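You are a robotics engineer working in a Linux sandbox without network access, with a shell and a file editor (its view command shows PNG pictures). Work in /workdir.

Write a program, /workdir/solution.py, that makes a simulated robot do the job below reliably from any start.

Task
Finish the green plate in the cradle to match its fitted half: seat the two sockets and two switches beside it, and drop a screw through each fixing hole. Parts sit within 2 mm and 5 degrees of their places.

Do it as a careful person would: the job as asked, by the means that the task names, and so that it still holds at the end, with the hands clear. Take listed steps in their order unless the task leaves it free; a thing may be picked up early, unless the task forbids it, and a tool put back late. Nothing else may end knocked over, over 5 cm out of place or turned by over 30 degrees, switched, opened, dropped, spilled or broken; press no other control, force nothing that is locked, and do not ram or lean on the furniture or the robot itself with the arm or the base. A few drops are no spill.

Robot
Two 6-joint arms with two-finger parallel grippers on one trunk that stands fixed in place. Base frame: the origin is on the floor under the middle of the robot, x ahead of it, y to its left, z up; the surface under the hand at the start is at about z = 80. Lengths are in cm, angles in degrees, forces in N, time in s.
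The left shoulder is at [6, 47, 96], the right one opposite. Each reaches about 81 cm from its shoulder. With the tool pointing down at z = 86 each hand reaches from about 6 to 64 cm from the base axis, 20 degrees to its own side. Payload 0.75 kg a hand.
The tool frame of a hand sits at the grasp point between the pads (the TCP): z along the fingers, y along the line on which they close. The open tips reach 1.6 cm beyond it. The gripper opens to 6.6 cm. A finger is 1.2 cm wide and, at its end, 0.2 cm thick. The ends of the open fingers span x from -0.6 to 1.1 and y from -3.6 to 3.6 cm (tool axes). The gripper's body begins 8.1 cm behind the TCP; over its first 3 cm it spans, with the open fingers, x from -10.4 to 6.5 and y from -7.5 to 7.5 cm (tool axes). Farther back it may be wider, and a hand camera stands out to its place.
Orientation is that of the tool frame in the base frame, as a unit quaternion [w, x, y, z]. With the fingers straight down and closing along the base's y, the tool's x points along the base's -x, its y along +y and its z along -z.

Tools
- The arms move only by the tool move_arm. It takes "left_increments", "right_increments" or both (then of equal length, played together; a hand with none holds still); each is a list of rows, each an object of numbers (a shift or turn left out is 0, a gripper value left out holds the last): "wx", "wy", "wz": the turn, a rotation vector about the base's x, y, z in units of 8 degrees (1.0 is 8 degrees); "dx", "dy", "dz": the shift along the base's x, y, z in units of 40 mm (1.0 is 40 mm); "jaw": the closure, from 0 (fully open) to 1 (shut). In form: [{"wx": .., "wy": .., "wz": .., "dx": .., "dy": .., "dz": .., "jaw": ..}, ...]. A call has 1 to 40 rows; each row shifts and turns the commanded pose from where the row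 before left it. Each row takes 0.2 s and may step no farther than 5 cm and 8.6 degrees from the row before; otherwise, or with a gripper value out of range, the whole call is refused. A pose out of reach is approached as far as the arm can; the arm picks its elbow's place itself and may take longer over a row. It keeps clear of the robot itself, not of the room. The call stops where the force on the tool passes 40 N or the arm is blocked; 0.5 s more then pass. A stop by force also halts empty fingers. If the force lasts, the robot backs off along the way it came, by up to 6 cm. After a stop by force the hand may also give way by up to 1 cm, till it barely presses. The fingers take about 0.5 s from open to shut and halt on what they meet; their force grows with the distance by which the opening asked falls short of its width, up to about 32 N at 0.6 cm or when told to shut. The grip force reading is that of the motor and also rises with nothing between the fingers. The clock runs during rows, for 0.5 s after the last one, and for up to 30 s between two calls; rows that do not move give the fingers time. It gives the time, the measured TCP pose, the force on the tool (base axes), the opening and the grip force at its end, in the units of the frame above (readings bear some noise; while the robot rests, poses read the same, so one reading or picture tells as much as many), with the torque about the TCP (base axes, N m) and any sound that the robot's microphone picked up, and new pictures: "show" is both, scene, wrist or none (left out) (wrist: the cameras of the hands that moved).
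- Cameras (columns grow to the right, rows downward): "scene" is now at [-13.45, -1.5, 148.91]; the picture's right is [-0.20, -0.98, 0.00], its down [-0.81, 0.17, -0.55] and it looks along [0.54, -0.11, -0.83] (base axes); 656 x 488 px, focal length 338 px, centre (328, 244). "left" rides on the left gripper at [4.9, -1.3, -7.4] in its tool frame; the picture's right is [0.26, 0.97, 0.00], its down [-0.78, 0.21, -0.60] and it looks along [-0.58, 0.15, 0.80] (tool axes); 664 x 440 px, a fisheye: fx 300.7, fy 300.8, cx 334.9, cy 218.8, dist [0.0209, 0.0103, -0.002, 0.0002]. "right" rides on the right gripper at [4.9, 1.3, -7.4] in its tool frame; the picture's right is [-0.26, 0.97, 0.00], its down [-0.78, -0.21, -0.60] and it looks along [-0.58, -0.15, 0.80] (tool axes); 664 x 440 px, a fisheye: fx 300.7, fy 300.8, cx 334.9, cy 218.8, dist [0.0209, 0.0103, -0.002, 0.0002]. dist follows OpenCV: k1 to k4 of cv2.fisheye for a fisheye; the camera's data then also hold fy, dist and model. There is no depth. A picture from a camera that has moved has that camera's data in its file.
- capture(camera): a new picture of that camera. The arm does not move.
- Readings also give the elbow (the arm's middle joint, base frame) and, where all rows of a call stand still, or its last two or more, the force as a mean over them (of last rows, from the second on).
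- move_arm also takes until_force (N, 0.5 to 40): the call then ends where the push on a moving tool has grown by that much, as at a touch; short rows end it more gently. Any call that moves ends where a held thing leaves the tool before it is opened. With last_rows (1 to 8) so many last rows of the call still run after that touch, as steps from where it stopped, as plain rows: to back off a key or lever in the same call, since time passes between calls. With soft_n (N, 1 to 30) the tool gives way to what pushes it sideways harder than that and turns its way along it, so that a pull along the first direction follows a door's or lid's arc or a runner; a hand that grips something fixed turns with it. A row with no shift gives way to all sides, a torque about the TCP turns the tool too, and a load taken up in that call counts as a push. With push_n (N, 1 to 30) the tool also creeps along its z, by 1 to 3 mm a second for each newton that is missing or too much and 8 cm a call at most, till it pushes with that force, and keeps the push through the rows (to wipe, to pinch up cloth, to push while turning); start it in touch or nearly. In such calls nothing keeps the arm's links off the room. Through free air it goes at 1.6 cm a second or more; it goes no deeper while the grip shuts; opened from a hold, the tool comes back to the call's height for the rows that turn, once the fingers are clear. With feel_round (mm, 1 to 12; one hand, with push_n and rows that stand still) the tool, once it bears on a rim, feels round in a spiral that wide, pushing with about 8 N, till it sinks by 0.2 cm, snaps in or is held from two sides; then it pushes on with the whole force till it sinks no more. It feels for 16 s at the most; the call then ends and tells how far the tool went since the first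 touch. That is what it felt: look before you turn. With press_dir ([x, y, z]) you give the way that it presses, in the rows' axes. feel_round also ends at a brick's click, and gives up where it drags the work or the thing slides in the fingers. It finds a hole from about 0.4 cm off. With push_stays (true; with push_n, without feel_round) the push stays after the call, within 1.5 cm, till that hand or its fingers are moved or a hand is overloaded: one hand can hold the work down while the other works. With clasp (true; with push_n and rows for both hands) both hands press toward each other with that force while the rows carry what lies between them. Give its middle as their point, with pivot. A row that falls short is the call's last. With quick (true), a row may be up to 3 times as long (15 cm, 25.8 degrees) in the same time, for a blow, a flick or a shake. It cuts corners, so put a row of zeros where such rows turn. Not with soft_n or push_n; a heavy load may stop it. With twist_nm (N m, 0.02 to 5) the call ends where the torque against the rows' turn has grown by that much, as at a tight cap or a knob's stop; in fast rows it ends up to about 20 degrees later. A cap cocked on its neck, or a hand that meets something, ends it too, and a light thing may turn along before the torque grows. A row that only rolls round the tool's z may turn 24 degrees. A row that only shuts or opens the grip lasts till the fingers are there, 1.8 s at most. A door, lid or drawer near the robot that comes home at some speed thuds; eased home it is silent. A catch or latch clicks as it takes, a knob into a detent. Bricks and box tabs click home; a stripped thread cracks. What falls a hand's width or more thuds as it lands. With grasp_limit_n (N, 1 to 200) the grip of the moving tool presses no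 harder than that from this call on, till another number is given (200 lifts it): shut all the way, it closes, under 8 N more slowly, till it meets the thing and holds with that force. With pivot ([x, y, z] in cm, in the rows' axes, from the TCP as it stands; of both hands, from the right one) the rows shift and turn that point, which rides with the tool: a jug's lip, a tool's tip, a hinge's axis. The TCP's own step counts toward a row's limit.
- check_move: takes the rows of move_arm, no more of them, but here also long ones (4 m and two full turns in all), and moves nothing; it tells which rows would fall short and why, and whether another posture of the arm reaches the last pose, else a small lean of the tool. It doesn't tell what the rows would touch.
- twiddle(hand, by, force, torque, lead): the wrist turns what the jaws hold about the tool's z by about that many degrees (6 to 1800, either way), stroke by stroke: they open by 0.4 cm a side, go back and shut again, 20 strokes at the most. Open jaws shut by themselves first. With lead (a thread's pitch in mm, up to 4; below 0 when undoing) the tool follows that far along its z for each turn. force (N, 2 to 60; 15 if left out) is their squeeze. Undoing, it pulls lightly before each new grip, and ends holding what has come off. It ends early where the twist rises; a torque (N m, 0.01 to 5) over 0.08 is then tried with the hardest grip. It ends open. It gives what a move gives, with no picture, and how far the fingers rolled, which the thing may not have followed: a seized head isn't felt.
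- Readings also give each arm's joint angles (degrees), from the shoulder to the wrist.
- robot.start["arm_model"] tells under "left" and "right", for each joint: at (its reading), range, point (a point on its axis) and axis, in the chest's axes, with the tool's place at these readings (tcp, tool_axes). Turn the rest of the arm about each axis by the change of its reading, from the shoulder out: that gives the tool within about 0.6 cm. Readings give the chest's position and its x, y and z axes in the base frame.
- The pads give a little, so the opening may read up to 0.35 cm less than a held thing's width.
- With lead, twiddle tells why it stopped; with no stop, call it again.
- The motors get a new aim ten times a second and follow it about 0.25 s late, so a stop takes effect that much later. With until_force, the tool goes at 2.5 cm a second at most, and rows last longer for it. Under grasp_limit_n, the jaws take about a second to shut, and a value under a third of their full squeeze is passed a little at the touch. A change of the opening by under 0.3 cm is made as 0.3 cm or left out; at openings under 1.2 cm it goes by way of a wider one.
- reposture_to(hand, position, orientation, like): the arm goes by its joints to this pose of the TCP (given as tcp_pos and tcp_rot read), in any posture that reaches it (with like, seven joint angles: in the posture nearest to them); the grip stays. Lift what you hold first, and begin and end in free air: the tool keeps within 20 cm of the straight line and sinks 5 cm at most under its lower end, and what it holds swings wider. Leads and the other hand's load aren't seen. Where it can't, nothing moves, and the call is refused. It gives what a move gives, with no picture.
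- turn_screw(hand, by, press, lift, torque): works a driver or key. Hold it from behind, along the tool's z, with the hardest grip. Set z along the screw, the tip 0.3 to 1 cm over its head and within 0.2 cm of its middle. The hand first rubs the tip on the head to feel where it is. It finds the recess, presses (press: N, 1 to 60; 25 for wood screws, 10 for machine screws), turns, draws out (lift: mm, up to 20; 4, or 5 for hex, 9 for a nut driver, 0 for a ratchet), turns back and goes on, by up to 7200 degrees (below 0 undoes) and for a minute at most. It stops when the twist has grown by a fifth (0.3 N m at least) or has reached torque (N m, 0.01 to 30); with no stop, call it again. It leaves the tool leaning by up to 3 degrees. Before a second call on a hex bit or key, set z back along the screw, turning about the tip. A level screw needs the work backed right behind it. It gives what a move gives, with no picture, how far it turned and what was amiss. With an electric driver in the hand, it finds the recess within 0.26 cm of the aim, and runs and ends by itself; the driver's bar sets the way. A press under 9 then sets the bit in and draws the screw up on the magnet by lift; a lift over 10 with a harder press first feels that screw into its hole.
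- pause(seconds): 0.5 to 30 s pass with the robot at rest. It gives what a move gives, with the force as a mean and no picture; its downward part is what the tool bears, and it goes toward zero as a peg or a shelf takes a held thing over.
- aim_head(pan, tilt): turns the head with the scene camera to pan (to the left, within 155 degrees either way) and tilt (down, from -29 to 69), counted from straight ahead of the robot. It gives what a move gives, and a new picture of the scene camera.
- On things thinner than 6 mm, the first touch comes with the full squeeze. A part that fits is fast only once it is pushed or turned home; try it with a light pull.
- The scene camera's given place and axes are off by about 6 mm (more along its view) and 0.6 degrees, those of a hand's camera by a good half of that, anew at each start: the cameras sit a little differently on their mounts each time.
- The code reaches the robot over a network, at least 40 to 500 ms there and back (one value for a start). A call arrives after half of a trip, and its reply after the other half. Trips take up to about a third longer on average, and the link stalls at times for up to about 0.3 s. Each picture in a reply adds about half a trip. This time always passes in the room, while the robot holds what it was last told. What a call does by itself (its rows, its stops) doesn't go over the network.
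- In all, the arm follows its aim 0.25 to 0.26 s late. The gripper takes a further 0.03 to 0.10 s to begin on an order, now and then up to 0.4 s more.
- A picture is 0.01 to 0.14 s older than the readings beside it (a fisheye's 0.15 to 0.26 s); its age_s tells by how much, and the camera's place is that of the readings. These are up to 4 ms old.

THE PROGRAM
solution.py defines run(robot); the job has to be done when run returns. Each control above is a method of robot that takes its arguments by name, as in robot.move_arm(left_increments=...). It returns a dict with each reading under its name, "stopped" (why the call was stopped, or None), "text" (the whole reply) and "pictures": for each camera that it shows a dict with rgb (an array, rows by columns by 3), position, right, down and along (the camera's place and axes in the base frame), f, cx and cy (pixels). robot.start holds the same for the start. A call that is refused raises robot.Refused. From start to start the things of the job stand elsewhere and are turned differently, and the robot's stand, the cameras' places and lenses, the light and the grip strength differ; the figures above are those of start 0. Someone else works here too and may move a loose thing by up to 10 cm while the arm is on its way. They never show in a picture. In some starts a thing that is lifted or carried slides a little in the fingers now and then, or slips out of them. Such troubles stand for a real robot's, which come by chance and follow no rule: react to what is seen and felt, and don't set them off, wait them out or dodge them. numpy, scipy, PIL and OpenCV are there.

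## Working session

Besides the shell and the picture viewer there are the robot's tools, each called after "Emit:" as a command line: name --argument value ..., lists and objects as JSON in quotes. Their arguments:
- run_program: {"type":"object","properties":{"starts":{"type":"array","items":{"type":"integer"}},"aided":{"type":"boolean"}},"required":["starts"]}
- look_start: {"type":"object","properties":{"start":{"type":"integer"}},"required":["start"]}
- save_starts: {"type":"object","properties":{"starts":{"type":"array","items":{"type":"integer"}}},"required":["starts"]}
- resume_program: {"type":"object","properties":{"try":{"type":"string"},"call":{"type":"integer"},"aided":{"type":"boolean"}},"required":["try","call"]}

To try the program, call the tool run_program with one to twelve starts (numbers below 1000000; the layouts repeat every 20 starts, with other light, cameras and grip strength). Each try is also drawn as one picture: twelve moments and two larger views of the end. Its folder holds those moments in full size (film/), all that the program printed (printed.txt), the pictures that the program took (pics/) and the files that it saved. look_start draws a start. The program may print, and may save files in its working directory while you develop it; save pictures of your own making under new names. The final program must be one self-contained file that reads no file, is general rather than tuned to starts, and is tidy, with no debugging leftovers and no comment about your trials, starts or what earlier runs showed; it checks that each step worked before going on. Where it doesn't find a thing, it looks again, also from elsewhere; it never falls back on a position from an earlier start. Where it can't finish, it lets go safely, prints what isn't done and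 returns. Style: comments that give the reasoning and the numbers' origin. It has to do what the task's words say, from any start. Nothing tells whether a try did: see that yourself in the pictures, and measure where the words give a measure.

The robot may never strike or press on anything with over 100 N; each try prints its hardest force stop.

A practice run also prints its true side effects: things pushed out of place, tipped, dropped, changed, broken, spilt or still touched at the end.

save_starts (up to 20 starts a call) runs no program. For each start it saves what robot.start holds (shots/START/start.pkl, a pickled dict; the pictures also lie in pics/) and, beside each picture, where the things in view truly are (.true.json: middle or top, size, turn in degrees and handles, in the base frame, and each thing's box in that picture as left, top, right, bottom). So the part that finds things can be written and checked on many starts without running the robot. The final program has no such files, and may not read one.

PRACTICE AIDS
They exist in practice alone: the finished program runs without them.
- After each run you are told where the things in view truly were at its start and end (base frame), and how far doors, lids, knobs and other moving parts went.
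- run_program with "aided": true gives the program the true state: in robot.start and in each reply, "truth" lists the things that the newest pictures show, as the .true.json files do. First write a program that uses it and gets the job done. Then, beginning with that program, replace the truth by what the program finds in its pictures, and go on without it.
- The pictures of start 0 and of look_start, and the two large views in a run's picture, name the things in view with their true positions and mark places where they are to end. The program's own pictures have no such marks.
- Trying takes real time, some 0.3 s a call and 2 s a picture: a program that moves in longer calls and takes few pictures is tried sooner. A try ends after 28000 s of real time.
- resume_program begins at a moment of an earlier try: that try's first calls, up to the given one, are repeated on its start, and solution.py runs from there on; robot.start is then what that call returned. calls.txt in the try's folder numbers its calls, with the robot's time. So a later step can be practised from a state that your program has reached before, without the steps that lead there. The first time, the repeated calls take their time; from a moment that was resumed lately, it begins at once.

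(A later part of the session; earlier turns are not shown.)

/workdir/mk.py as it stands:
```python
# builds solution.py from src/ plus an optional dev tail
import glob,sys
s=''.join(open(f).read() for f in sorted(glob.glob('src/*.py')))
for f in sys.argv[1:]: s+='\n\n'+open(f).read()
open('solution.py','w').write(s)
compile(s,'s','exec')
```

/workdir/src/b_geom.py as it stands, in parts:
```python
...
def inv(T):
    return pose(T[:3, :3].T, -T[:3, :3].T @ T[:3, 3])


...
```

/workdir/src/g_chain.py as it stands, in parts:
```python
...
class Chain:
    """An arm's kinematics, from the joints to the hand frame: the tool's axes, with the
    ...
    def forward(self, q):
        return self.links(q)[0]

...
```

```bash
cd /workdir && cat src/d_edges.py src/g_chain.py src/h_arm.py; cat dev/t_fine.py; cat tab.py
```

```text
# ---------------------------------------------------------------- fitting outlines
# An outline is an array n x 3 x 3: for each of n points its place, its tangent and
# the direction in which the picture gets darker across it.

def segment(a, b, darker, spacing, trim=0.0):
    a, b = np.array(a, float), np.array(b, float)
    length, along = np.linalg.norm(b - a), unit(b - a)
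    steps = np.linspace(trim, length - trim, max(2, int(length / spacing)))
    return np.array([[a + s * along, along, darker] for s in steps])


def rectangle(centre, length, width, spacing, trim, sign=1):
    """A level rectangle, bright inside (sign 1) or dark inside (sign -1)."""
    x, y = X * length / 2, Y * width / 2
    return np.concatenate([segment(centre + u - v, centre + u + v, sign * unit(u), spacing, trim)
                           for u, v in ((x, y), (-x, y), (y, x), (-y, x))])


def hole(centre, diameter, count=12):
    out = [turn(Z, 360 * k / count) @ X for k in range(count)]
    return np.array([[centre + o * diameter / 2, np.cross(Z, o), -o] for o in out])


def placed(T, outline):
    outline = outline @ T[:3, :3].T
    outline[:, 0] += T[:3, 3]
    return outline


def find_edges(view, image, outline, reach, contrast, free=None):
    """Seeks each point's edge within `reach` pixels across it.

    Gives the edge's pixel, the direction of the search, whether the point could be seen
    (`free` marks such pixels) and whether an edge was there.
    """
    points = outline[:, 0]
    uv = view.project(points)
    along = unit(view.project(points + 0.01 * outline[:, 1]) - uv + 1e-12)
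    across = np.c_[-along[:, 1], along[:, 0]]
    across *= np.sign(((view.project(points + 0.01 * outline[:, 2]) - uv) * across).sum(1))[:, None]
    steps = np.arange(-reach - 1, reach + 1.01, 0.5)
    lines = uv[:, None] + steps[None, :, None] * across[:, None]
    profile = sample(image, lines)
    fall = (profile[:, :-4] + profile[:, 1:-3] - profile[:, 3:-1] - profile[:, 4:]) / 3
    steps = steps[2:-2]
    free = np.ones(image.shape, np.float32) if free is None else free
    clear = sample(free, lines)[:, 2:-2] > 0.99
    best = np.argmax(fall * clear * (1 - 0.3 * (steps / reach) ** 2), 1)
    k, rows = np.clip(best, 1, len(steps) - 2), np.arange(len(uv))
    a, b, c = fall[rows, k - 1], fall[rows, k], fall[rows, k + 1]
    offset = steps[k] + 0.25 * np.clip((c - a) / np.maximum(2 * b - a - c, 1e-9), -1, 1)
    seen = clear[:, len(steps) // 2]
    found = seen & (best == k) & (b > contrast) & clear[rows, k - 1] & clear[rows, k + 1]
    return uv + offset[:, None] * across, across, seen, found


def fit_outlines(T, sightings, prior, reaches, guess=None):
    """Moves the pose T till its outlines lie on the pictures' edges.

    sightings(T) lists (view, image, outline, contrast, free). `prior` is the 6 x 6 weight
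    that ties T to the guess. Gives the pose, the share of the visible points that lie
    within a pixel of an edge, and the number of those.
    """
    guess = T if guess is None else guess
    for reach in reaches:
        matches, visible = [], 0
        for view, image, outline, contrast, free in sightings(T):
            uv, across, seen, found = find_edges(view, image, placed(T, outline), reach, contrast, free)
            matches.append((view, outline[found, 0], uv[found], across[found]))
            visible += seen.sum()
        for scale in (reach / 2, reach / 4, reach / 6):
            errors, J = [], []
            for view, model, uv, across in matches:
                points = apply(T, model)
                errors.append(((uv - view.project(points)) * across).sum(1))
                J.append((across[:, None] @ view.gain(points) @ motion_matrix(points - T[:3, 3]))[:, 0])
            errors, J = np.concatenate(errors), np.concatenate(J)
            JW = J.T / (1 + (errors / max(scale, 0.5)) ** 2)
            T = nudged(T, np.linalg.solve(JW @ J + prior, JW @ errors + prior @ between(T, guess)))
    on_edge = int((np.abs(errors) < 1).sum())
    return T, on_edge / max(visible, 1), on_edge


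def stiffness(shift, degrees):
    """The prior of a pose that is known to these amounts (each one number or three)."""
    return np.diag(np.r_[np.ones(3) * shift, np.radians(np.ones(3) * degrees)] ** -2.0)


def box_mask(view, T, low, high):
    """The pixels that a box with these corners in the frame T covers."""
    back = inv(T) @ view.T
    rays = (view.lens.all_rays @ back[:3, :3].T).astype(np.float32) + 1e-9
    a, b = np.float32(low - back[:3, 3]) / rays, np.float32(high - back[:3, 3]) / rays
    enter, leave = cv2.split(np.minimum(a, b)), cv2.split(np.maximum(a, b))
    return np.minimum.reduce(leave) > np.maximum(np.maximum.reduce(enter), 0)


# ---------------------------------------------------------------- the arms

class Chain:
    """An arm's kinematics, from the joints to the hand frame: the tool's axes, with the
    origin midway between the ends of the fingertips."""
    USED = [0, 1, 3, 4, 5, 6]                     # the model's third joint is a blank
    TIPS = pose(None, (0.27, 0, 1.55))            # the hand frame in the tool frame

    def __init__(self, start, side):
        model = start["arm_model"][side]
        chest = pose(np.array(start["chest axes"]).T, start["chest position"])
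        self.rest = np.radians(np.array(model["at"])[self.USED])
        self.low, self.high = np.radians(np.array(model["range"])[self.USED]).T
        self.points = apply(chest, np.array(model["point"])[self.USED])
        self.axes = unit(np.array(model["axis"])[self.USED] @ chest[:3, :3].T)
        axes = Rotation.from_matrix(np.array(model["tool_axes"]).T).as_matrix()
        self.hand = chest @ pose(axes, model["tcp"]) @ self.TIPS
        self.shoulder = self.points[1]

    def links(self, q):
        """The hand's pose, and a point and the direction of each joint's axis."""
        T, points, axes = np.eye(4), [], []
        for point, axis, change in zip(self.points, self.axes, q - self.rest):
            points.append(T[:3, :3] @ point + T[:3, 3])
            axes.append(T[:3, :3] @ axis)
            R = cv2.Rodrigues(axis * change)[0]
            T = T @ pose(R, point - R @ point)
        return T @ self.hand, np.array(points), np.array(axes)

    def forward(self, q):
        return self.links(q)[0]

    def jacobian(self, q):
        T, points, axes = self.links(q)
        return T, np.vstack([np.cross(axes, T[:3, 3] - points).T, axes.T])

    def inverse(self, goal, q):
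        """The joints near q that give this hand pose, or None."""
        weight = np.array([1, 1, 1, 20, 20, 20.0])
        for _ in range(40):
            T, J = self.jacobian(q)
            error, J = between(T, goal) * weight, J * weight[:, None]
            if np.abs(error).max() < 1e-3:
                return q
            step = np.linalg.solve(J.T @ J + 0.2 * np.eye(6), J.T @ error)
            q = np.clip(q + step * min(1, 0.4 / np.abs(step).max()), self.low, self.high)
        return None


class Trouble(Exception):
    """A step did not work; the caller looks again and retries, or gives up."""


class Arm:
    """One arm: where its hand truly is, and how to get it somewhere in spite of friction."""
    # How far each joint trails its command while it slides slowly, from slow ramps both ways.
    FRICTION = np.radians([0.33, 0.62, 0.43, 0.1, 0.05, 0.3])
    WIDE = 6.6

    def __init__(self, robot, side):
        self.robot, self.side = robot, side
        self.chain = Chain(robot.start, side)
        self.command = self.chain.rest.copy()
        self.bias = np.zeros(6)              # command less reading, with no friction at work
        self.jaw = 0.0
        self.take(robot.start)
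        picture = robot.start["pictures"][side]
        self.lens = Lens(picture)
        self.mount = inv(self.chain.forward(self.q)) @ View(picture, self.lens).read
        self.sightings = []                  # joints and true camera pose of located pictures
        self.errors = np.zeros(self.error_terms(self.q).shape[1])
        self.rest_error = np.zeros(6)

    def take(self, reply):
        """Notes a reply. The joints read to 0.1 degree only; the TCP's reading refines them."""
        q = np.radians(np.array(reply[self.side + "_joint angles"])[Chain.USED])
        w, *xyz = reply[self.side + "_tcp_rot"]
        hand = pose(Rotation.from_quat([*xyz, w]).as_matrix(), reply[self.side + "_tcp_pos"]) @ Chain.TIPS
        T, J = self.chain.jacobian(q)
        weight = np.array([150, 150, 150, 1700, 1700, 1700.0])
        A = np.vstack([J * weight[:, None], 2000 * np.eye(6)])
        self.q = q + np.linalg.lstsq(A, np.r_[between(T, hand) * weight, np.zeros(6)], rcond=None)[0]
        self.opening = reply[self.side + "_opening"]

    # ------------------------------------------------------------ true pose

    def error_terms(self, q):
        """How the hand's true pose departs from its reading, per usual amount of each
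        cause: joint zeros and scales, sag, the place of the base, the hand's own set."""
        T, points, axes = self.chain.links(q)
        J = self.chain.jacobian(q)[1]
        base = np.vstack([motion_matrix((T[:3, 3] - self.chain.shoulder)[None])[0], np.eye(6)[3:]])
        load = np.zeros(6)
        for a, b, borne in ((points[1], points[2], 2), (points[2], points[4], 3), (points[4], T[:3, 3], 6)):
            load[:borne] += (np.cross((a + b) / 2 - points[:borne], -Z) * axes[:borne]).sum(1)
        return np.hstack([J * 0.05, J * np.sin(q) * 0.005, J * np.cos(q) * 0.005, J * load * 0.001,
                          base * [1, 1, 0.3, 0.003, 0.003, 0.02],
                          np.kron(np.eye(2), T[:3, :3]) * [0.1, 0.1, 0.1, 0.01, 0.01, 0.01]])

    def learn(self):
        """Fits those causes to all located pictures (good to 0.2 mm and 0.1 degree). What is
        left in the newest is kept too, so that hand and target agree with that picture."""
        weight = np.array([50, 50, 50, 500, 500, 500.0])
        A = np.concatenate([terms * weight[:, None] for _, terms, _ in self.sightings])
        b = np.concatenate([between(read, camera @ inv(self.mount)) * weight
                            for read, _, camera in self.sightings])
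        trust = np.ones(len(b))
        for _ in range(3):
            self.errors = np.linalg.solve(A.T * trust @ A + np.eye(A.shape[1]), A.T * trust @ b)
            trust = 1 / (1 + ((b - A @ self.errors) / 3) ** 2)
        self.rest_error = (b - A @ self.errors)[-6:] / weight

    def note(self, q, camera):
        self.sightings.append((self.chain.forward(q), self.error_terms(q), camera))

    def error(self, q):
        return self.error_terms(q) @ self.errors + self.rest_error

    def hand_at(self, q):
        return nudged(self.chain.forward(q), self.error(q))

    @property
    def hand(self):
        return self.hand_at(self.q)

    def solve(self, goal, q=None):
        """The joints at which the hand truly has this pose, or None."""
        q = self.q if q is None else q
        for _ in range(2):
            if q is not None:
                q = self.chain.inverse(nudged(goal, -self.error(q)), q)
        return q

    # ------------------------------------------------------------ moving

    def send(self, commands, jaws=None, **options):
        """Plays joint commands as rows. The robot keeps its aim to 0.01 cm, so the rows are
        differences of rounded places; else the roundings would add up."""
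        rows, last = [], self.chain.forward(self.command)
        for k, command in enumerate(commands):
            self.jaw = self.jaw if jaws is None else float(jaws[k])
            T = self.chain.forward(command)
            shift, spin = T[:3, 3].round(2) - last[:3, 3].round(2), np.degrees(between(last, T)[3:])
            parts = int(max(np.linalg.norm(shift) / 4.9, np.linalg.norm(spin) / 8.4)) + 1
            values = np.r_[shift / 4, spin / 8] / parts
            rows += [dict(zip(("dx", "dy", "dz", "wx", "wy", "wz"), values.tolist()), jaw=self.jaw)] * parts
            last = T
        for k in range(0, len(rows), 40):
            reply = self.robot.move_arm(**{self.side + "_increments": rows[k:k + 40]}, **options)
            self.take(reply)
            if reply["stopped"]:
                self.command = self.q.copy()
                raise Trouble(f"the {self.side} arm was stopped: {reply['stopped']}")
        self.command = commands[-1].copy()

    def follow(self, path, trust=1.0):
        """Takes the joints along a path. Each is commanded ahead by its friction while it
        moves and left free of strain while it rests, so that it does not creep."""
        commands, way, run, last = [], np.zeros(6), np.zeros(6), self.q
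        for q in path:
            way = np.sign(q - last) * (np.abs(q - last) > 1e-5)
            run = np.where(way * run > 0, run, 0) + q - last
            commands.append(q + self.bias + way * self.FRICTION)
            last = q
        self.send(commands + [commands[-1]] * 2 + [last + self.bias])
        slid = np.abs(run) > np.radians(0.7)
        self.bias = self.bias + trust * slid * np.clip(last - self.q, -0.02, 0.02)
import pickle
def run(robot):
    R=Arm(robot,'right');L=Arm(robot,'left');D=np.diag([-1.,1,-1]);out=[]
    def go(a,p):
        q=a.solve(pose(D,p));n=int(np.degrees(np.abs(q-a.q).max())/3)+4
        a.follow([q+(a.q-q)*(1-(k+1)/n)**2 for k in range(n)])
    go(L,[30,40,105]);rng=np.random.default_rng(0);E=np.eye(6)
    def do(tag,path,trust):
        q0=R.q.copy();R.follow(path,trust);out.append((tag,q0,path[-1],R.q.copy(),R.bias.copy()))
    for p in ([38,-14,88],[36,-42,88]):
        go(R,np.add(p,[0,0,4]));go(R,p);base=R.q.copy()
        for i in range(12):
            g=R.q.copy();g[3:5]=base[3:5]+np.radians(rng.uniform(-.3,.3,2))
            do('wrist',[g-np.radians(a)*(E[3]+E[4]) for a in [1.2]+list(np.linspace(1.1,0,8))],.4)
            g=R.q.copy();do('j2',[g+np.radians(a)*E[1] for a in np.linspace(.1,.8,6)],.4)
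            g=R.q.copy();do('j2up',[g+(base-g)*a*E[1] for a in np.linspace(.2,1,5)],.4)
            g=R.q.copy();do('j46',[g+np.radians(a)*(E[2]-E[4]*1.3) for a in np.linspace(.15,1,6)],.4)
            g=R.q.copy();do('j46up',[g+(base-g)*a*(E[2]+E[4]) for a in np.linspace(.2,1,5)],.4)
    pickle.dump(out,open('steps.pkl','wb'))
import json,pickle,numpy as np
from PIL import Image
for s in range(20):
    T={}
    for c in ['scene','right','left']:
        for t in json.load(open(f'shots/{s}/pics/000_{c}.true.json'))['things']:
            T[(t['name'],tuple(t['centre']))]=t
    st=pickle.load(open(f'shots/{s}/start.pkl','rb'))
    print('==',s,st['chest position'],st['left_tcp_pos'],st['right_tcp_pos'], st['pictures']['right']['f'])
    by={}
    for k in sorted(T):
        t=T[k]; by.setdefault(k[0],[]).append(f"{t['centre']}y{t.get('yaw')}"+(f"t{t['tilt']}" if t.get('tilt') else ''))
    for n in by: print('  ',n,' '.join(by[n]))
ims=[Image.open(f'shots/{s}/pics/000_scene.png').crop((120,100,600,380)) for s in range(20)]
M=Image.new('RGB',(480*4,280*5))
for i,im in enumerate(ims): M.paste(im,(480*(i%4),280*(i//4)))
M.save('m.png')
```

View /workdir/start0/pics/000_scene.png

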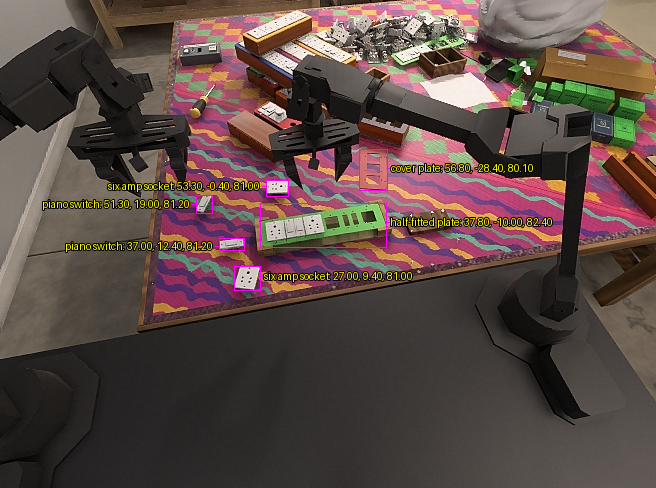

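View /workdir/start0/pics/000_right.png

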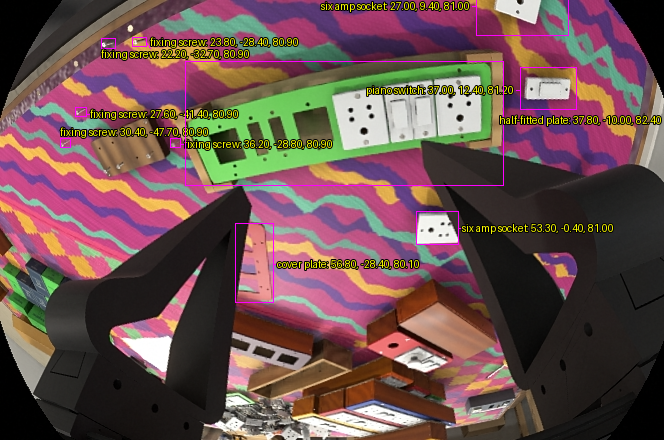

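```bash
cd /workdir && python3 tab.py | cut -c1-420 | head -150
```

```text
== 0 [-0.01, 0.0, 96.01] [30.71, 17.63, 109.63] [34.15, -8.58, 102.67] 300.7
   cover plate [56.8, -28.4, 80.1]y164.0
   fixing screw [22.2, -32.7, 80.9]y-166.0 [23.8, -28.4, 80.9]y98.0 [27.6, -41.4, 80.9]y-108.0 [30.4, -47.7, 80.9]y-25.0 [36.2, -28.8, 80.9]y-12.0 [36.3, -37.9, 81.7]y-90.0 [36.3, -32.3, 81.7]y-90.0
   half-fitted plate [37.8, -10.0, 82.4]y-90.0
   piano switch [37.0, 12.4, 81.2]y-2.0 [51.3, 19.0, 81.2]y-112.0
   six amp socket [27.0, 9.4, 81.0]y-108.0 [53.3, -0.4, 81.0]y172.0
== 1 [0.0, -0.0, 95.97] [25.88, 13.17, 110.87] [28.29, -5.4, 106.34] 300.7
   fixing screw [23.7, -46.0, 80.9]y114.0 [29.1, -42.0, 80.9]y72.0 [29.2, -36.5, 80.9]y-85.0 [31.6, -38.4, 80.8]y172.0t22 [36.3, -42.9, 81.7]y-90.0 [36.3, -40.1, 81.7]y-90.0 [36.3, -37.3, 81.7]y-90.0 [39.8, -44.6, 80.2]y105.0t85
   half-fitted plate [37.8, -15.0, 82.4]y-90.0
   piano switch [24.7, 18.3, 81.2]y-94.0 [39.8, 10.5, 81.2]y72.0
   six amp socket [27.3, 8.7, 81.0]y172.0 [55.8, 3.3, 81.0]y-116.0
== 2 [-0.02, -0.01, 96.01] [34.62, 23.57, 105.3] [28.3, -5.08, 108.62] 300.7
   fixing screw [23.8, -37.0, 80.9]y25.0
   half-fitted plate [37.8, -20.0, 82.4]y-90.0
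   piano switch [30.9, 20.6, 81.2]y-67.0 [33.9, 14.1, 81.2]y3.0
   six amp socket [26.4, 8.3, 81.0]y28.0 [36.2, 5.6, 81.0]y-54.0
== 3 [-0.01, 0.0, 96.0] [34.29, 8.5, 102.59] [32.16, -14.59, 102.76] 300.7
   fixing screw [33.1, -52.6, 80.9]y-78.0
   half-fitted plate [47.8, -25.0, 82.4]y-90.0
   piano switch [38.6, 5.7, 81.2]y29.0 [46.7, 9.6, 81.2]y167.0
   six amp socket [46.6, -1.6, 81.0]y-100.0 [65.1, -10.7, 81.0]y-55.0
== 4 [0.01, -0.0, 96.0] [30.87, 17.4, 108.54] [26.28, -12.0, 108.63] 300.7
   fixing screw [23.1, -37.1, 80.2]y66.0t85 [44.3, -39.0, 80.9]y63.0
   half-fitted plate [37.8, -20.0, 82.4]y-90.0
   piano switch [35.5, 8.5, 81.2]y-47.0 [56.0, 16.7, 81.2]y-7.0
   six amp socket [26.6, 0.4, 81.0]y-24.0 [52.1, 3.8, 81.0]y164.0
== 5 [-0.01, 0.0, 96.0] [33.46, 11.33, 102.69] [33.9, -24.36, 105.58] 300.7
   cover plate [56.8, -43.4, 80.1]y164.0
   fixing screw [24.4, -51.4, 80.9]y131.0 [24.8, -36.9, 80.9]y179.0 [28.9, -51.8, 80.9]y42.0 [31.4, -59.4, 80.9]y154.0
   half-fitted plate [37.8, -25.0, 82.4]y-90.0
   piano switch [29.9, 9.8, 81.2]y-72.0 [55.7, -4.5, 81.2]y113.0
   six amp socket [38.6, 1.1, 81.0]y149.0 [49.9, -12.6, 81.0]y-56.0
== 6 [-0.01, 0.02, 96.01] [32.48, 14.1, 105.79] [40.21, -24.35, 102.73] 300.7
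   cover plate [56.8, -43.4, 80.1]y164.0
   fan regulator knob [79.5, -19.7, 86.4]yNone
   fixing screw [22.2, -54.5, 80.9]y-10.0 [24.7, -36.5, 80.9]y37.0 [27.2, -54.5, 80.9]y57.0 [28.8, -39.6, 80.9]y111.0 [33.3, -52.9, 81.7]y-90.0 [34.0, -44.0, 80.9]y-96.0 [41.2, -46.5, 80.2]y-169.0t85 [44.3, -48.2, 80.9]y151.0
   half-fitted plate [37.8, -25.0, 82.4]y-90.0
   piano switch [33.3, 3.9, 81.2]y-19.0 [42.8, 12.7, 81.2]y-135.0
   six amp socket [25.9, -8.1, 81.0]y148.0 [43.4, 0.3, 81.0]y60.0
   upturned back box [75.1, -12.7, 82.3]y-143.0t180
== 7 [0.01, -0.01, 96.0] [35.03, 4.48, 102.54] [29.74, -29.5, 115.22] 300.7
   half-fitted plate [42.8, -30.0, 82.4]y-90.0
   piano switch [41.6, -1.3, 81.2]y-66.0 [51.0, -8.0, 81.2]y-166.0
   six amp socket [30.7, -15.6, 81.0]y-83.0 [54.6, -22.5, 81.0]y35.0
== 8 [0.01, -0.01, 96.0] [28.39, 21.33, 115.18] [34.75, -5.16, 102.51] 300.7
   fixing screw [35.5, -27.3, 80.9]y-168.0 [36.2, -46.1, 80.9]y-93.0 [39.0, -49.8, 80.9]y-166.0
   half-fitted plate [47.8, -10.0, 82.4]y-90.0
   piano switch [42.2, 24.8, 81.2]y60.0 [67.6, 14.5, 81.2]y-38.0
   six amp socket [43.7, 13.2, 81.0]y84.0 [57.1, 12.3, 81.0]y-141.0
== 9 [0.02, -0.01, 95.99] [32.94, 12.9, 102.73] [33.23, -11.68, 102.73] 300.7
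   cover plate [56.8, -38.4, 80.1]y164.0
   fixing screw [26.7, -41.4, 80.9]y-128.0 [27.2, -33.8, 80.9]y-66.0 [27.5, -48.1, 80.9]y-28.0 [33.6, -56.8, 80.9]y9.0 [46.1, -25.6, 80.9]y-83.0
   half-fitted plate [37.8, -20.0, 82.4]y-90.0
   piano switch [29.9, 7.4, 81.2]y49.0 [45.9, 10.6, 81.2]y-105.0
   six amp socket [39.1, 4.1, 81.0]y-179.0 [48.6, -3.4, 81.0]y-93.0
== 10 [0.0, 0.01, 95.98] [29.44, 19.78, 111.04] [34.06, -8.91, 102.62] 300.7
   cover plate [61.8, -33.4, 80.1]y164.0
   fixing screw [31.5, -37.7, 80.2]y121.0t84 [33.8, -31.6, 80.9]y53.0 [34.3, -48.1, 80.9]y-131.0 [40.6, -40.0, 81.9]y178.0t24 [41.3, -42.9, 81.7]y-90.0 [41.3, -37.3, 81.7]y-90.0
   half-fitted plate [42.8, -15.0, 82.4]y-90.0
   piano switch [46.0, 11.4, 81.2]y-110.0 [59.2, 13.8, 81.2]y-34.0
   six amp socket [32.6, 13.0, 81.0]y-16.0 [55.5, 2.5, 81.0]y148.0
== 11 [0.01, 0.0, 96.0] [31.62, 15.94, 107.14] [26.95, -10.36, 108.18] 300.7
   fixing screw [24.6, -37.2, 80.9]y-73.0 [25.0, -51.1, 80.9]y-12.0 [26.6, -46.4, 80.9]y152.0 [43.4, -41.4, 80.2]y-62.0t85
   half-fitted plate [37.8, -20.0, 82.4]y-90.0
   piano switch [26.6, 7.3, 81.2]y6.0 [45.6, 14.7, 81.2]y-120.0
   six amp socket [25.9, -3.1, 81.0]y54.0 [40.5, 1.6, 81.0]y-103.0
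== 12 [-0.01, -0.01, 95.99] [33.74, 10.5, 102.69] [33.42, -11.17, 102.61] 300.7
   fixing screw [23.9, -40.1, 80.9]y174.0 [26.3, -49.3, 80.9]y-15.0 [27.0, -56.1, 80.9]y90.0 [30.6, -46.3, 80.9]y60.0 [30.6, -36.2, 80.9]y-120.0
   half-fitted plate [37.8, -25.0, 82.4]y-90.0
   piano switch [32.7, 12.2, 81.2]y-73.0 [52.0, 11.7, 81.2]y96.0
   six amp socket [25.5, -7.5, 81.0]y-39.0 [41.4, 2.5, 81.0]y151.0
== 13 [0.0, 0.0, 96.0] [31.28, 16.69, 110.63] [33.78, -10.01, 102.59] 300.7
   cover plate [61.8, -38.4, 80.1]y164.0
   fixing screw [28.7, -35.0, 80.9]y-32.0 [30.6, -47.7, 80.9]y-148.0 [33.9, -45.8, 80.9]y2.0 [34.4, -56.2, 80.9]y-126.0 [34.7, -33.0, 80.9]y-65.0 [41.3, -42.3, 81.7]y-90.0
   half-fitted plate [42.8, -20.0, 82.4]y-90.0
   piano switch [33.6, 11.3, 81.2]y-57.0 [56.9, 10.0, 81.2]y-168.0
   six amp socket [33.4, 2.4, 81.0]y-38.0 [41.4, 2.2, 81.0]y91.0
== 14 [0.0, -0.01, 96.01] [36.26, 30.91, 105.48] [39.62, -60.64, 101.79] 300.7
   fixing screw [30.7, -24.5, 80.9]y89.0 [33.6, -22.8, 80.9]y-18.0 [35.5, -41.1, 80.2]y78.0t85 [35.5, -37.9, 80.2]y156.0t85 [41.0, -43.1, 80.9]y124.0 [42.0, -30.3, 80.9]y-60.0 [43.3, -35.9, 80.9]y-139.0 [48.9, -34.7, 80.9]y-130.0
   four-switch carton [63.7, -83.7, 81.5]y54.0
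   piano switch [31.5, 26.8, 81.2]y-116.0 [51.3, 22.6, 81.2]y-20.0
   six amp socket [33.5, 15.8, 81.0]y-74.0 [44.0, 16.9, 81.0]y-85.0
   torn carton [71.6, -80.7, 83.2]y-80.0t1
   two-socket carton [60.2, -88.5, 81.5]y-126.0 [67.2, -79.0, 81.5]y-126.0
== 15 [0.01, 0.0, 96.01] [28.84, 1.56, 106.47] [34.28, -34.44, 114.57] 300.7
   cover plate [56.8, -48.4, 80.1]y164.0
   fixing screw [22.3, -55.7, 80.9]y163.0
   half-fitted plate [37.8, -30.0, 82.4]y-90.0
   piano switch [30.8, -0.2, 81.2]y100.0 [57.4, -1.1, 81.2]y0.0
   six amp socket [28.6, -15.0, 81.0]y174.0 [51.3, -19.2, 81.0]y-58.0
== 16 [-0.0, 0.02, 96.0] [35.01, 35.77, 106.8] [28.64, -2.43, 107.58] 300.7
   fixing screw [25.6, -39.1, 80.9]y81.0
   half-fitted plate [37.8, -10.0, 82.4]y-90.0
   piano switch [27.5, 19.8, 81.2]y-109.0 [44.7, 22.5, 81.2]y-49.0
   six amp socket [26.5, 3.4, 81.0]y94.0 [33.7, 12.9, 81.0]y68.0
== 17 [0.01, -0.02, 95.99] [26.26, 12.38, 107.85] [32.49, -13.85, 102.79] 300.7
   cover plate [56.8, -38.4, 80.1]y164.0
   fixing screw [23.0, -41.2, 80.9]y-136.0 [28.0, -32.9, 80.9]y-89.0 [28.8, -42.9, 80.9]y-42.0 [29.6, -38.0, 80.9]y-87.0 [36.3, -45.1, 81.7]y-90.0 [40.9, -48.3, 80.9]y12.0 [45.5, -48.5, 80.9]y-116.0
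   half-fitted plate [37.8, -20.0, 82.4]y-90.0
   piano switch [26.8, 6.2, 81.2]y113.0 [59.5, 8.3, 81.2]y163.0
   six amp socket [26.5, -4.3, 81.0]y-68.0 [42.4, 10.3, 81.0]y-120.0
== 18 [-0.0, -0.0, 96.01] [29.54, 29.66, 115.64] [34.44, -6.61, 102.57] 300.7
   cover plate [56.8, -33.4, 80.1]y164.0
   fixing screw [25.9, -21.8, 80.2]y176.0t85 [28.0, -34.3, 80.2]y-29.0t85 [31.1, -33.9, 80.9]y-99.0 [33.6, -42.9, 81.8]y162.0t1 [39.9, -51.8, 80.9]y-161.0
   half-fitted plate [37.8, -15.0, 82.4]y-90.0
   piano switch [28.1, 23.3, 81.2]y45.0 [40.0, 21.6, 81.2]y-106.0
   six amp socket [35.9, 12.7, 81.0]y-137.0 [51.7, 10.0, 81.0]y-131.0
   upturned back box [75.1, -2.7, 82.3]y-143.0t180
== 19 [-0.0, -0.01, 96.0] [31.1, 16.9, 108.06] [32.55, -13.62, 102.68] 300.7
   cover plate [56.8, -38.4, 80.1]y164.0
   fixing screw [22.4, -42.3, 80.9]y7.0 [23.6, -35.9, 80.9]y-96.0 [26.6, -32.2, 80.9]y73.0 [35.7, -55.2, 80.9]y132.0
   half-fitted plate [37.8, -20.0, 82.4]y-90.0
   piano switch [25.2, 11.4, 81.2]y-63.0 [59.8, -0.9, 81.2]y60.0
   six amp socket [29.9, 3.4, 81.0]y70.0 [45.0, 1.0, 81.0]y-71.0
```

```bash
cd /workdir && python3 - <<'E'
s=open('src/h_arm.py').read()
s=s.replace("rows, last = [], self.chain.forward(self.command)","rows, last = [], self.chain.forward(self.command) @ inv(Chain.TIPS)")
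s=s.replace("T = self.chain.forward(command)\n","T = self.chain.forward(command) @ inv(Chain.TIPS)\n")
open('src/h_arm.py','w').write(s)
E
python3 mk.py dev/t_fine.py; cat t.py; cat runs/009_start1/calls.txt | head -8 | cut -c1-300; python3 - <<'E'
import pickle
d=pickle.load(open('/workdir/runs/006_start0/log.pkl','rb'))[3]
print(d['text'])
E
```

```text
from lib import *
np.set_printoptions(precision=2)
for s,d in enumerate(sorted(glob.glob('runs/*'))[-2:]):
    o=pickle.load(open(d+'/steps.pkl','rb'))
    for part in (o[10:60],o[70:]):
        for n in ('wrist','j2','j2up','j46','j46up'):
            E=np.degrees([x[3]-x[2] for x in part if x[0]==n]);print(n.ljust(6),E.mean(0)[:5],E.std(0)[:5])
        print('bias',np.degrees(part[-1][4]))
1 4.9 s move_arm
2 8.7 s move_arm
3 11.2 s move_arm
4 14.2 s move_arm
5 16.6 s move_arm
6 18.8 s move_arm
7 21.4 s move_arm
8 23.6 s move_arm
taken
```

Emit:
run_program --starts '[1,2]' --aided true

```text
start 1: the program ran to its end; ended at 315 s after 125 calls; force stops 0; side effects: none; picture: runs/010_start1/film.png
truly, at the start (base frame, cm): six amp socket middle [55.8, 3.3, 81.0], turned -116.0 degrees; fixing screw middle [31.6, -38.4, 80.8], turned 172.0 degrees; fixing screw middle [29.1, -42.0, 80.9], turned 72.0 degrees; piano switch middle [24.7, 18.3, 81.2], turned -94.0 degrees; fixing screw middle [23.7, -46.0, 80.9], turned 114.0 degrees; fixing screw middle [29.2, -36.5, 80.9], turned -85.0 degrees; piano switch middle [39.8, 10.5, 81.2], turned 72.0 degrees; fixing screw middle [36.3, -37.3, 81.7], turned -90.0 degrees; fixing screw middle [36.3, -40.1, 81.7], turned -90.0 degrees; six amp socket middle [27.3, 8.7, 81.0], turned 172.0 degrees; fixing screw middle [36.3, -42.9,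 81.7], turned -90.0 degrees; fixing screw middle [39.8, -44.6, 80.2], turned 105.0 degrees; half-fitted plate middle [37.8, -15.0, 82.4], turned -90.0 degrees
truly, at the end (base frame, cm): six amp socket middle [55.8, 3.3, 81.0], turned -116.0 degrees; fixing screw middle [31.6, -38.4, 80.8], turned 172.0 degrees; fixing screw middle [29.1, -42.0, 80.9], turned 72.0 degrees; piano switch middle [24.7, 18.3, 81.2], turned -94.0 degrees; fixing screw middle [23.7, -46.0, 80.9], turned 114.0 degrees; fixing screw middle [29.2, -36.5, 80.9], turned -85.0 degrees; piano switch middle [39.8, 10.5, 81.2], turned 72.0 degrees; fixing screw middle [36.3, -37.3, 81.7], turned -90.0 degrees; fixing screw middle [36.3, -40.1, 81.7], turned -90.0 degrees; six amp socket middle [27.3, 8.7, 81.0], turned 172.0 degrees; fixing screw middle [36.3, -42.9, 81.7], turned -90.0 degrees; fixing screw middle [39.8, -44.6, 80.2], turned 105.0 degrees; cover plate middle [56.8, -33.4, 80.1], turned 164.0 degrees; cover plate middle [73.5, -38.2, 84.7], turned -127.0 degrees; half-fitted plate middle [37.8, -15.0, 82.4], turned -90.0 degrees; narrow varnished back box middle [73.5, -38.2, 82.3], turned -127.0 degrees
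truly, parts that move: fan regulator knob turns from 0 (shut) to 240 (open) degrees: 0 at the start, 0 to 0 on the way, 0 at the end

start 2: the program ran to its end; ended at 335 s after 125 calls; force stops 0; side effects: none; picture: runs/010_start2/film.png
truly, at the start (base frame, cm): six amp socket middle [36.2, 5.6, 81.0], turned -54.0 degrees; fixing screw middle [23.8, -37.0, 80.9], turned 25.0 degrees; piano switch middle [30.9, 20.6, 81.2], turned -67.0 degrees; piano switch middle [33.9, 14.1, 81.2], turned 3.0 degrees; six amp socket middle [26.4, 8.3, 81.0], turned 28.0 degrees; half-fitted plate middle [37.8, -20.0, 82.4], turned -90.0 degrees
truly, at the end (base frame, cm): six amp socket middle [36.2, 5.6, 81.0], turned -54.0 degrees; fixing screw middle [40.6, -48.0, 80.2], turned -101.0 degrees; piano switch middle [30.9, 20.6, 81.2], turned -67.0 degrees; fixing screw middle [34.8, -38.6, 80.9], turned 76.0 degrees; fixing screw middle [29.3, -43.1, 80.9], turned 51.0 degrees; piano switch middle [33.9, 14.1, 81.2], turned 3.0 degrees; fixing screw middle [36.3, -45.1, 81.7], turned -90.0 degrees; six amp socket middle [26.4, 8.3, 81.0], turned 28.0 degrees; fixing screw middle [36.3, -47.9, 81.7], turned -90.0 degrees; fixing screw middle [39.7, -55.7, 80.9], turned -27.0 degrees; cover plate middle [56.8, -38.4, 80.1], turned 164.0 degrees; half-fitted plate middle [37.8, -20.0, 82.4], turned -90.0 degrees; cover plate middle [73.5, -43.2, 84.7], turned -127.0 degrees; narrow varnished back box middle [73.5, -43.2, 82.3], turned -127.0 degrees
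truly, parts that move: fan regulator knob turns from 0 (shut) to 240 (open) degrees: 0 at the start, 0 to 0 on the way, 0 at the end; red fan regulator board second rocker turns from -8 (shut) to 8 (open) degrees: -8 at the start, -8 to -8 on the way, -8 at the end
```

```bash
cd /workdir; python3 t.py; python3 - <<'E'
import pickle,glob
for f in glob.glob('/workdir/runs/*/*.pkl'): print(f)
st=pickle.load(open('/workdir/shots/0/start.pkl','rb'));print(st['text']); print(st.keys())
E
```

```text
wrist  [-0.01  0.   -0.01 -0.04 -0.13] [0.04 0.01 0.1  0.18 0.17]
j2     [-0.03 -0.16  0.05  0.15  0.03] [0.05 0.19 0.08 0.09 0.14]
j2up   [-0.02  0.18 -0.01  0.15 -0.06] [0.03 0.13 0.09 0.08 0.17]
j46    [-0.03  0.01 -0.02  0.19  0.16] [0.04 0.02 0.19 0.06 0.19]
j46up  [-0.01 -0.    0.01  0.11 -0.13] [0.02 0.01 0.22 0.04 0.14]
bias [-0.06  0.77 -1.25 -0.06  0.57 -0.12]
wrist  [-0.2   0.01 -0.02  0.17  0.05] [0.14 0.01 0.03 0.12 0.2 ]
j2     [-0.21  0.12  0.02  0.32  0.07] [0.11 0.16 0.02 0.08 0.13]
j2up   [-0.18 -0.03 -0.04  0.22  0.02] [0.13 0.17 0.06 0.15 0.13]
j46    [-0.27  0.   -0.09  0.31  0.22] [0.08 0.03 0.18 0.15 0.2 ]
j46up  [-0.24  0.   -0.11  0.27  0.06] [0.13 0.02 0.15 0.13 0.25]
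bias [ 0.51  0.77  0.3  -1.6  -1.94  0.72]
wrist  [ 0.01  0.01 -0.    0.01 -0.09] [0.03 0.02 0.06 0.16 0.12]
j2     [ 0.02 -0.3   0.06  0.05  0.09] [0.04 0.14 0.05 0.11 0.19]
j2up   [ 0.02  0.35 -0.01  0.08 -0.18] [0.04 0.13 0.08 0.13 0.18]
j46    [-0.    0.02  0.03  0.04  0.09] [0.02 0.02 0.08 0.05 0.14]
j46up  [ 0.01 -0.02  0.09  0.02 -0.21] [0.03 0.03 0.2  0.15 0.18]
bias [ 0.32  1.13 -2.02 -0.21  1.4   0.6 ]
wrist  [-0.33 -0.   -0.    0.08  0.05] [0.11 0.02 0.02 0.14 0.13]
j2     [-0.29  0.13  0.01  0.21  0.09] [0.08 0.15 0.01 0.12 0.11]
j2up   [-0.29 -0.04 -0.02  0.23  0.08] [0.08 0.11 0.02 0.06 0.14]
j46    [-0.31  0.01 -0.06  0.21  0.26] [0.13 0.03 0.13 0.13 0.13]
j46up  [-0.3   0.01 -0.06  0.21 -0.1 ] [0.1  0.03 0.14 0.15 0.14]
bias [ 0.84  0.94 -0.11 -1.89 -1.34  1.79]
/workdir/runs/007_start1/steps.pkl
/workdir/runs/005_start1/steps.pkl
/workdir/runs/003_start0/log.pkl
/workdir/runs/006_start0/log.pkl
/workdir/runs/009_start1/steps.pkl
/workdir/runs/010_start2/steps.pkl
/workdir/runs/007_start0/steps.pkl
/workdir/runs/009_start2/steps.pkl
/workdir/runs/010_start1/steps.pkl
/workdir/runs/005_start0/steps.pkl
time_s: 0.0
left_tcp_pos: [30.71, 17.63, 109.63]
left_tcp_rot: [-0.007, 0.002, 1.0, 0.009]
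left_force: [-0.5, -0.8, -0.1]
left_wrist_torque: [-0.01, -0.02, 0.02]
left_opening: 6.61
left_grip_force: 0.0
left_joint angles: [49.9, 6.2, 0.0, 75.4, 0.0, 99.7, 49.7]
left_elbow: [11.9, 40.01, 125.2]
right_tcp_pos: [34.15, -8.58, 102.67]
right_tcp_rot: [-0.007, -0.004, 1.0, -0.009]
right_force: [-0.4, 1.1, 0.1]
right_wrist_torque: [-0.01, -0.04, 0.0]
right_opening: 6.61
right_grip_force: 0.0
right_joint angles: [53.7, 25.2, 0.0, 60.9, 0.1, 95.2, 53.3]
right_elbow: [16.7, -32.3, 120.6]
chest position: [-0.01, 0.0, 96.01]
chest axes: [[1.0, 0.0, 0.0], [0.0, 1.0, 0.0], [0.0, 0.0, 1.0]]
head pan, tilt: [-11.6, 56.3]
dict_keys(['stopped', 'text', 'time_s', 'left_tcp_pos', 'left_tcp_rot', 'left_force', 'left_wrist_torque', 'left_opening', 'left_grip_force', 'left_joint angles', 'left_elbow', 'right_tcp_pos', 'right_tcp_rot', 'right_force', 'right_wrist_torque', 'right_opening', 'right_grip_force', 'right_joint angles', 'right_elbow', 'chest position', 'chest axes', 'head pan, tilt', 'pictures', 'arm_model'])
```

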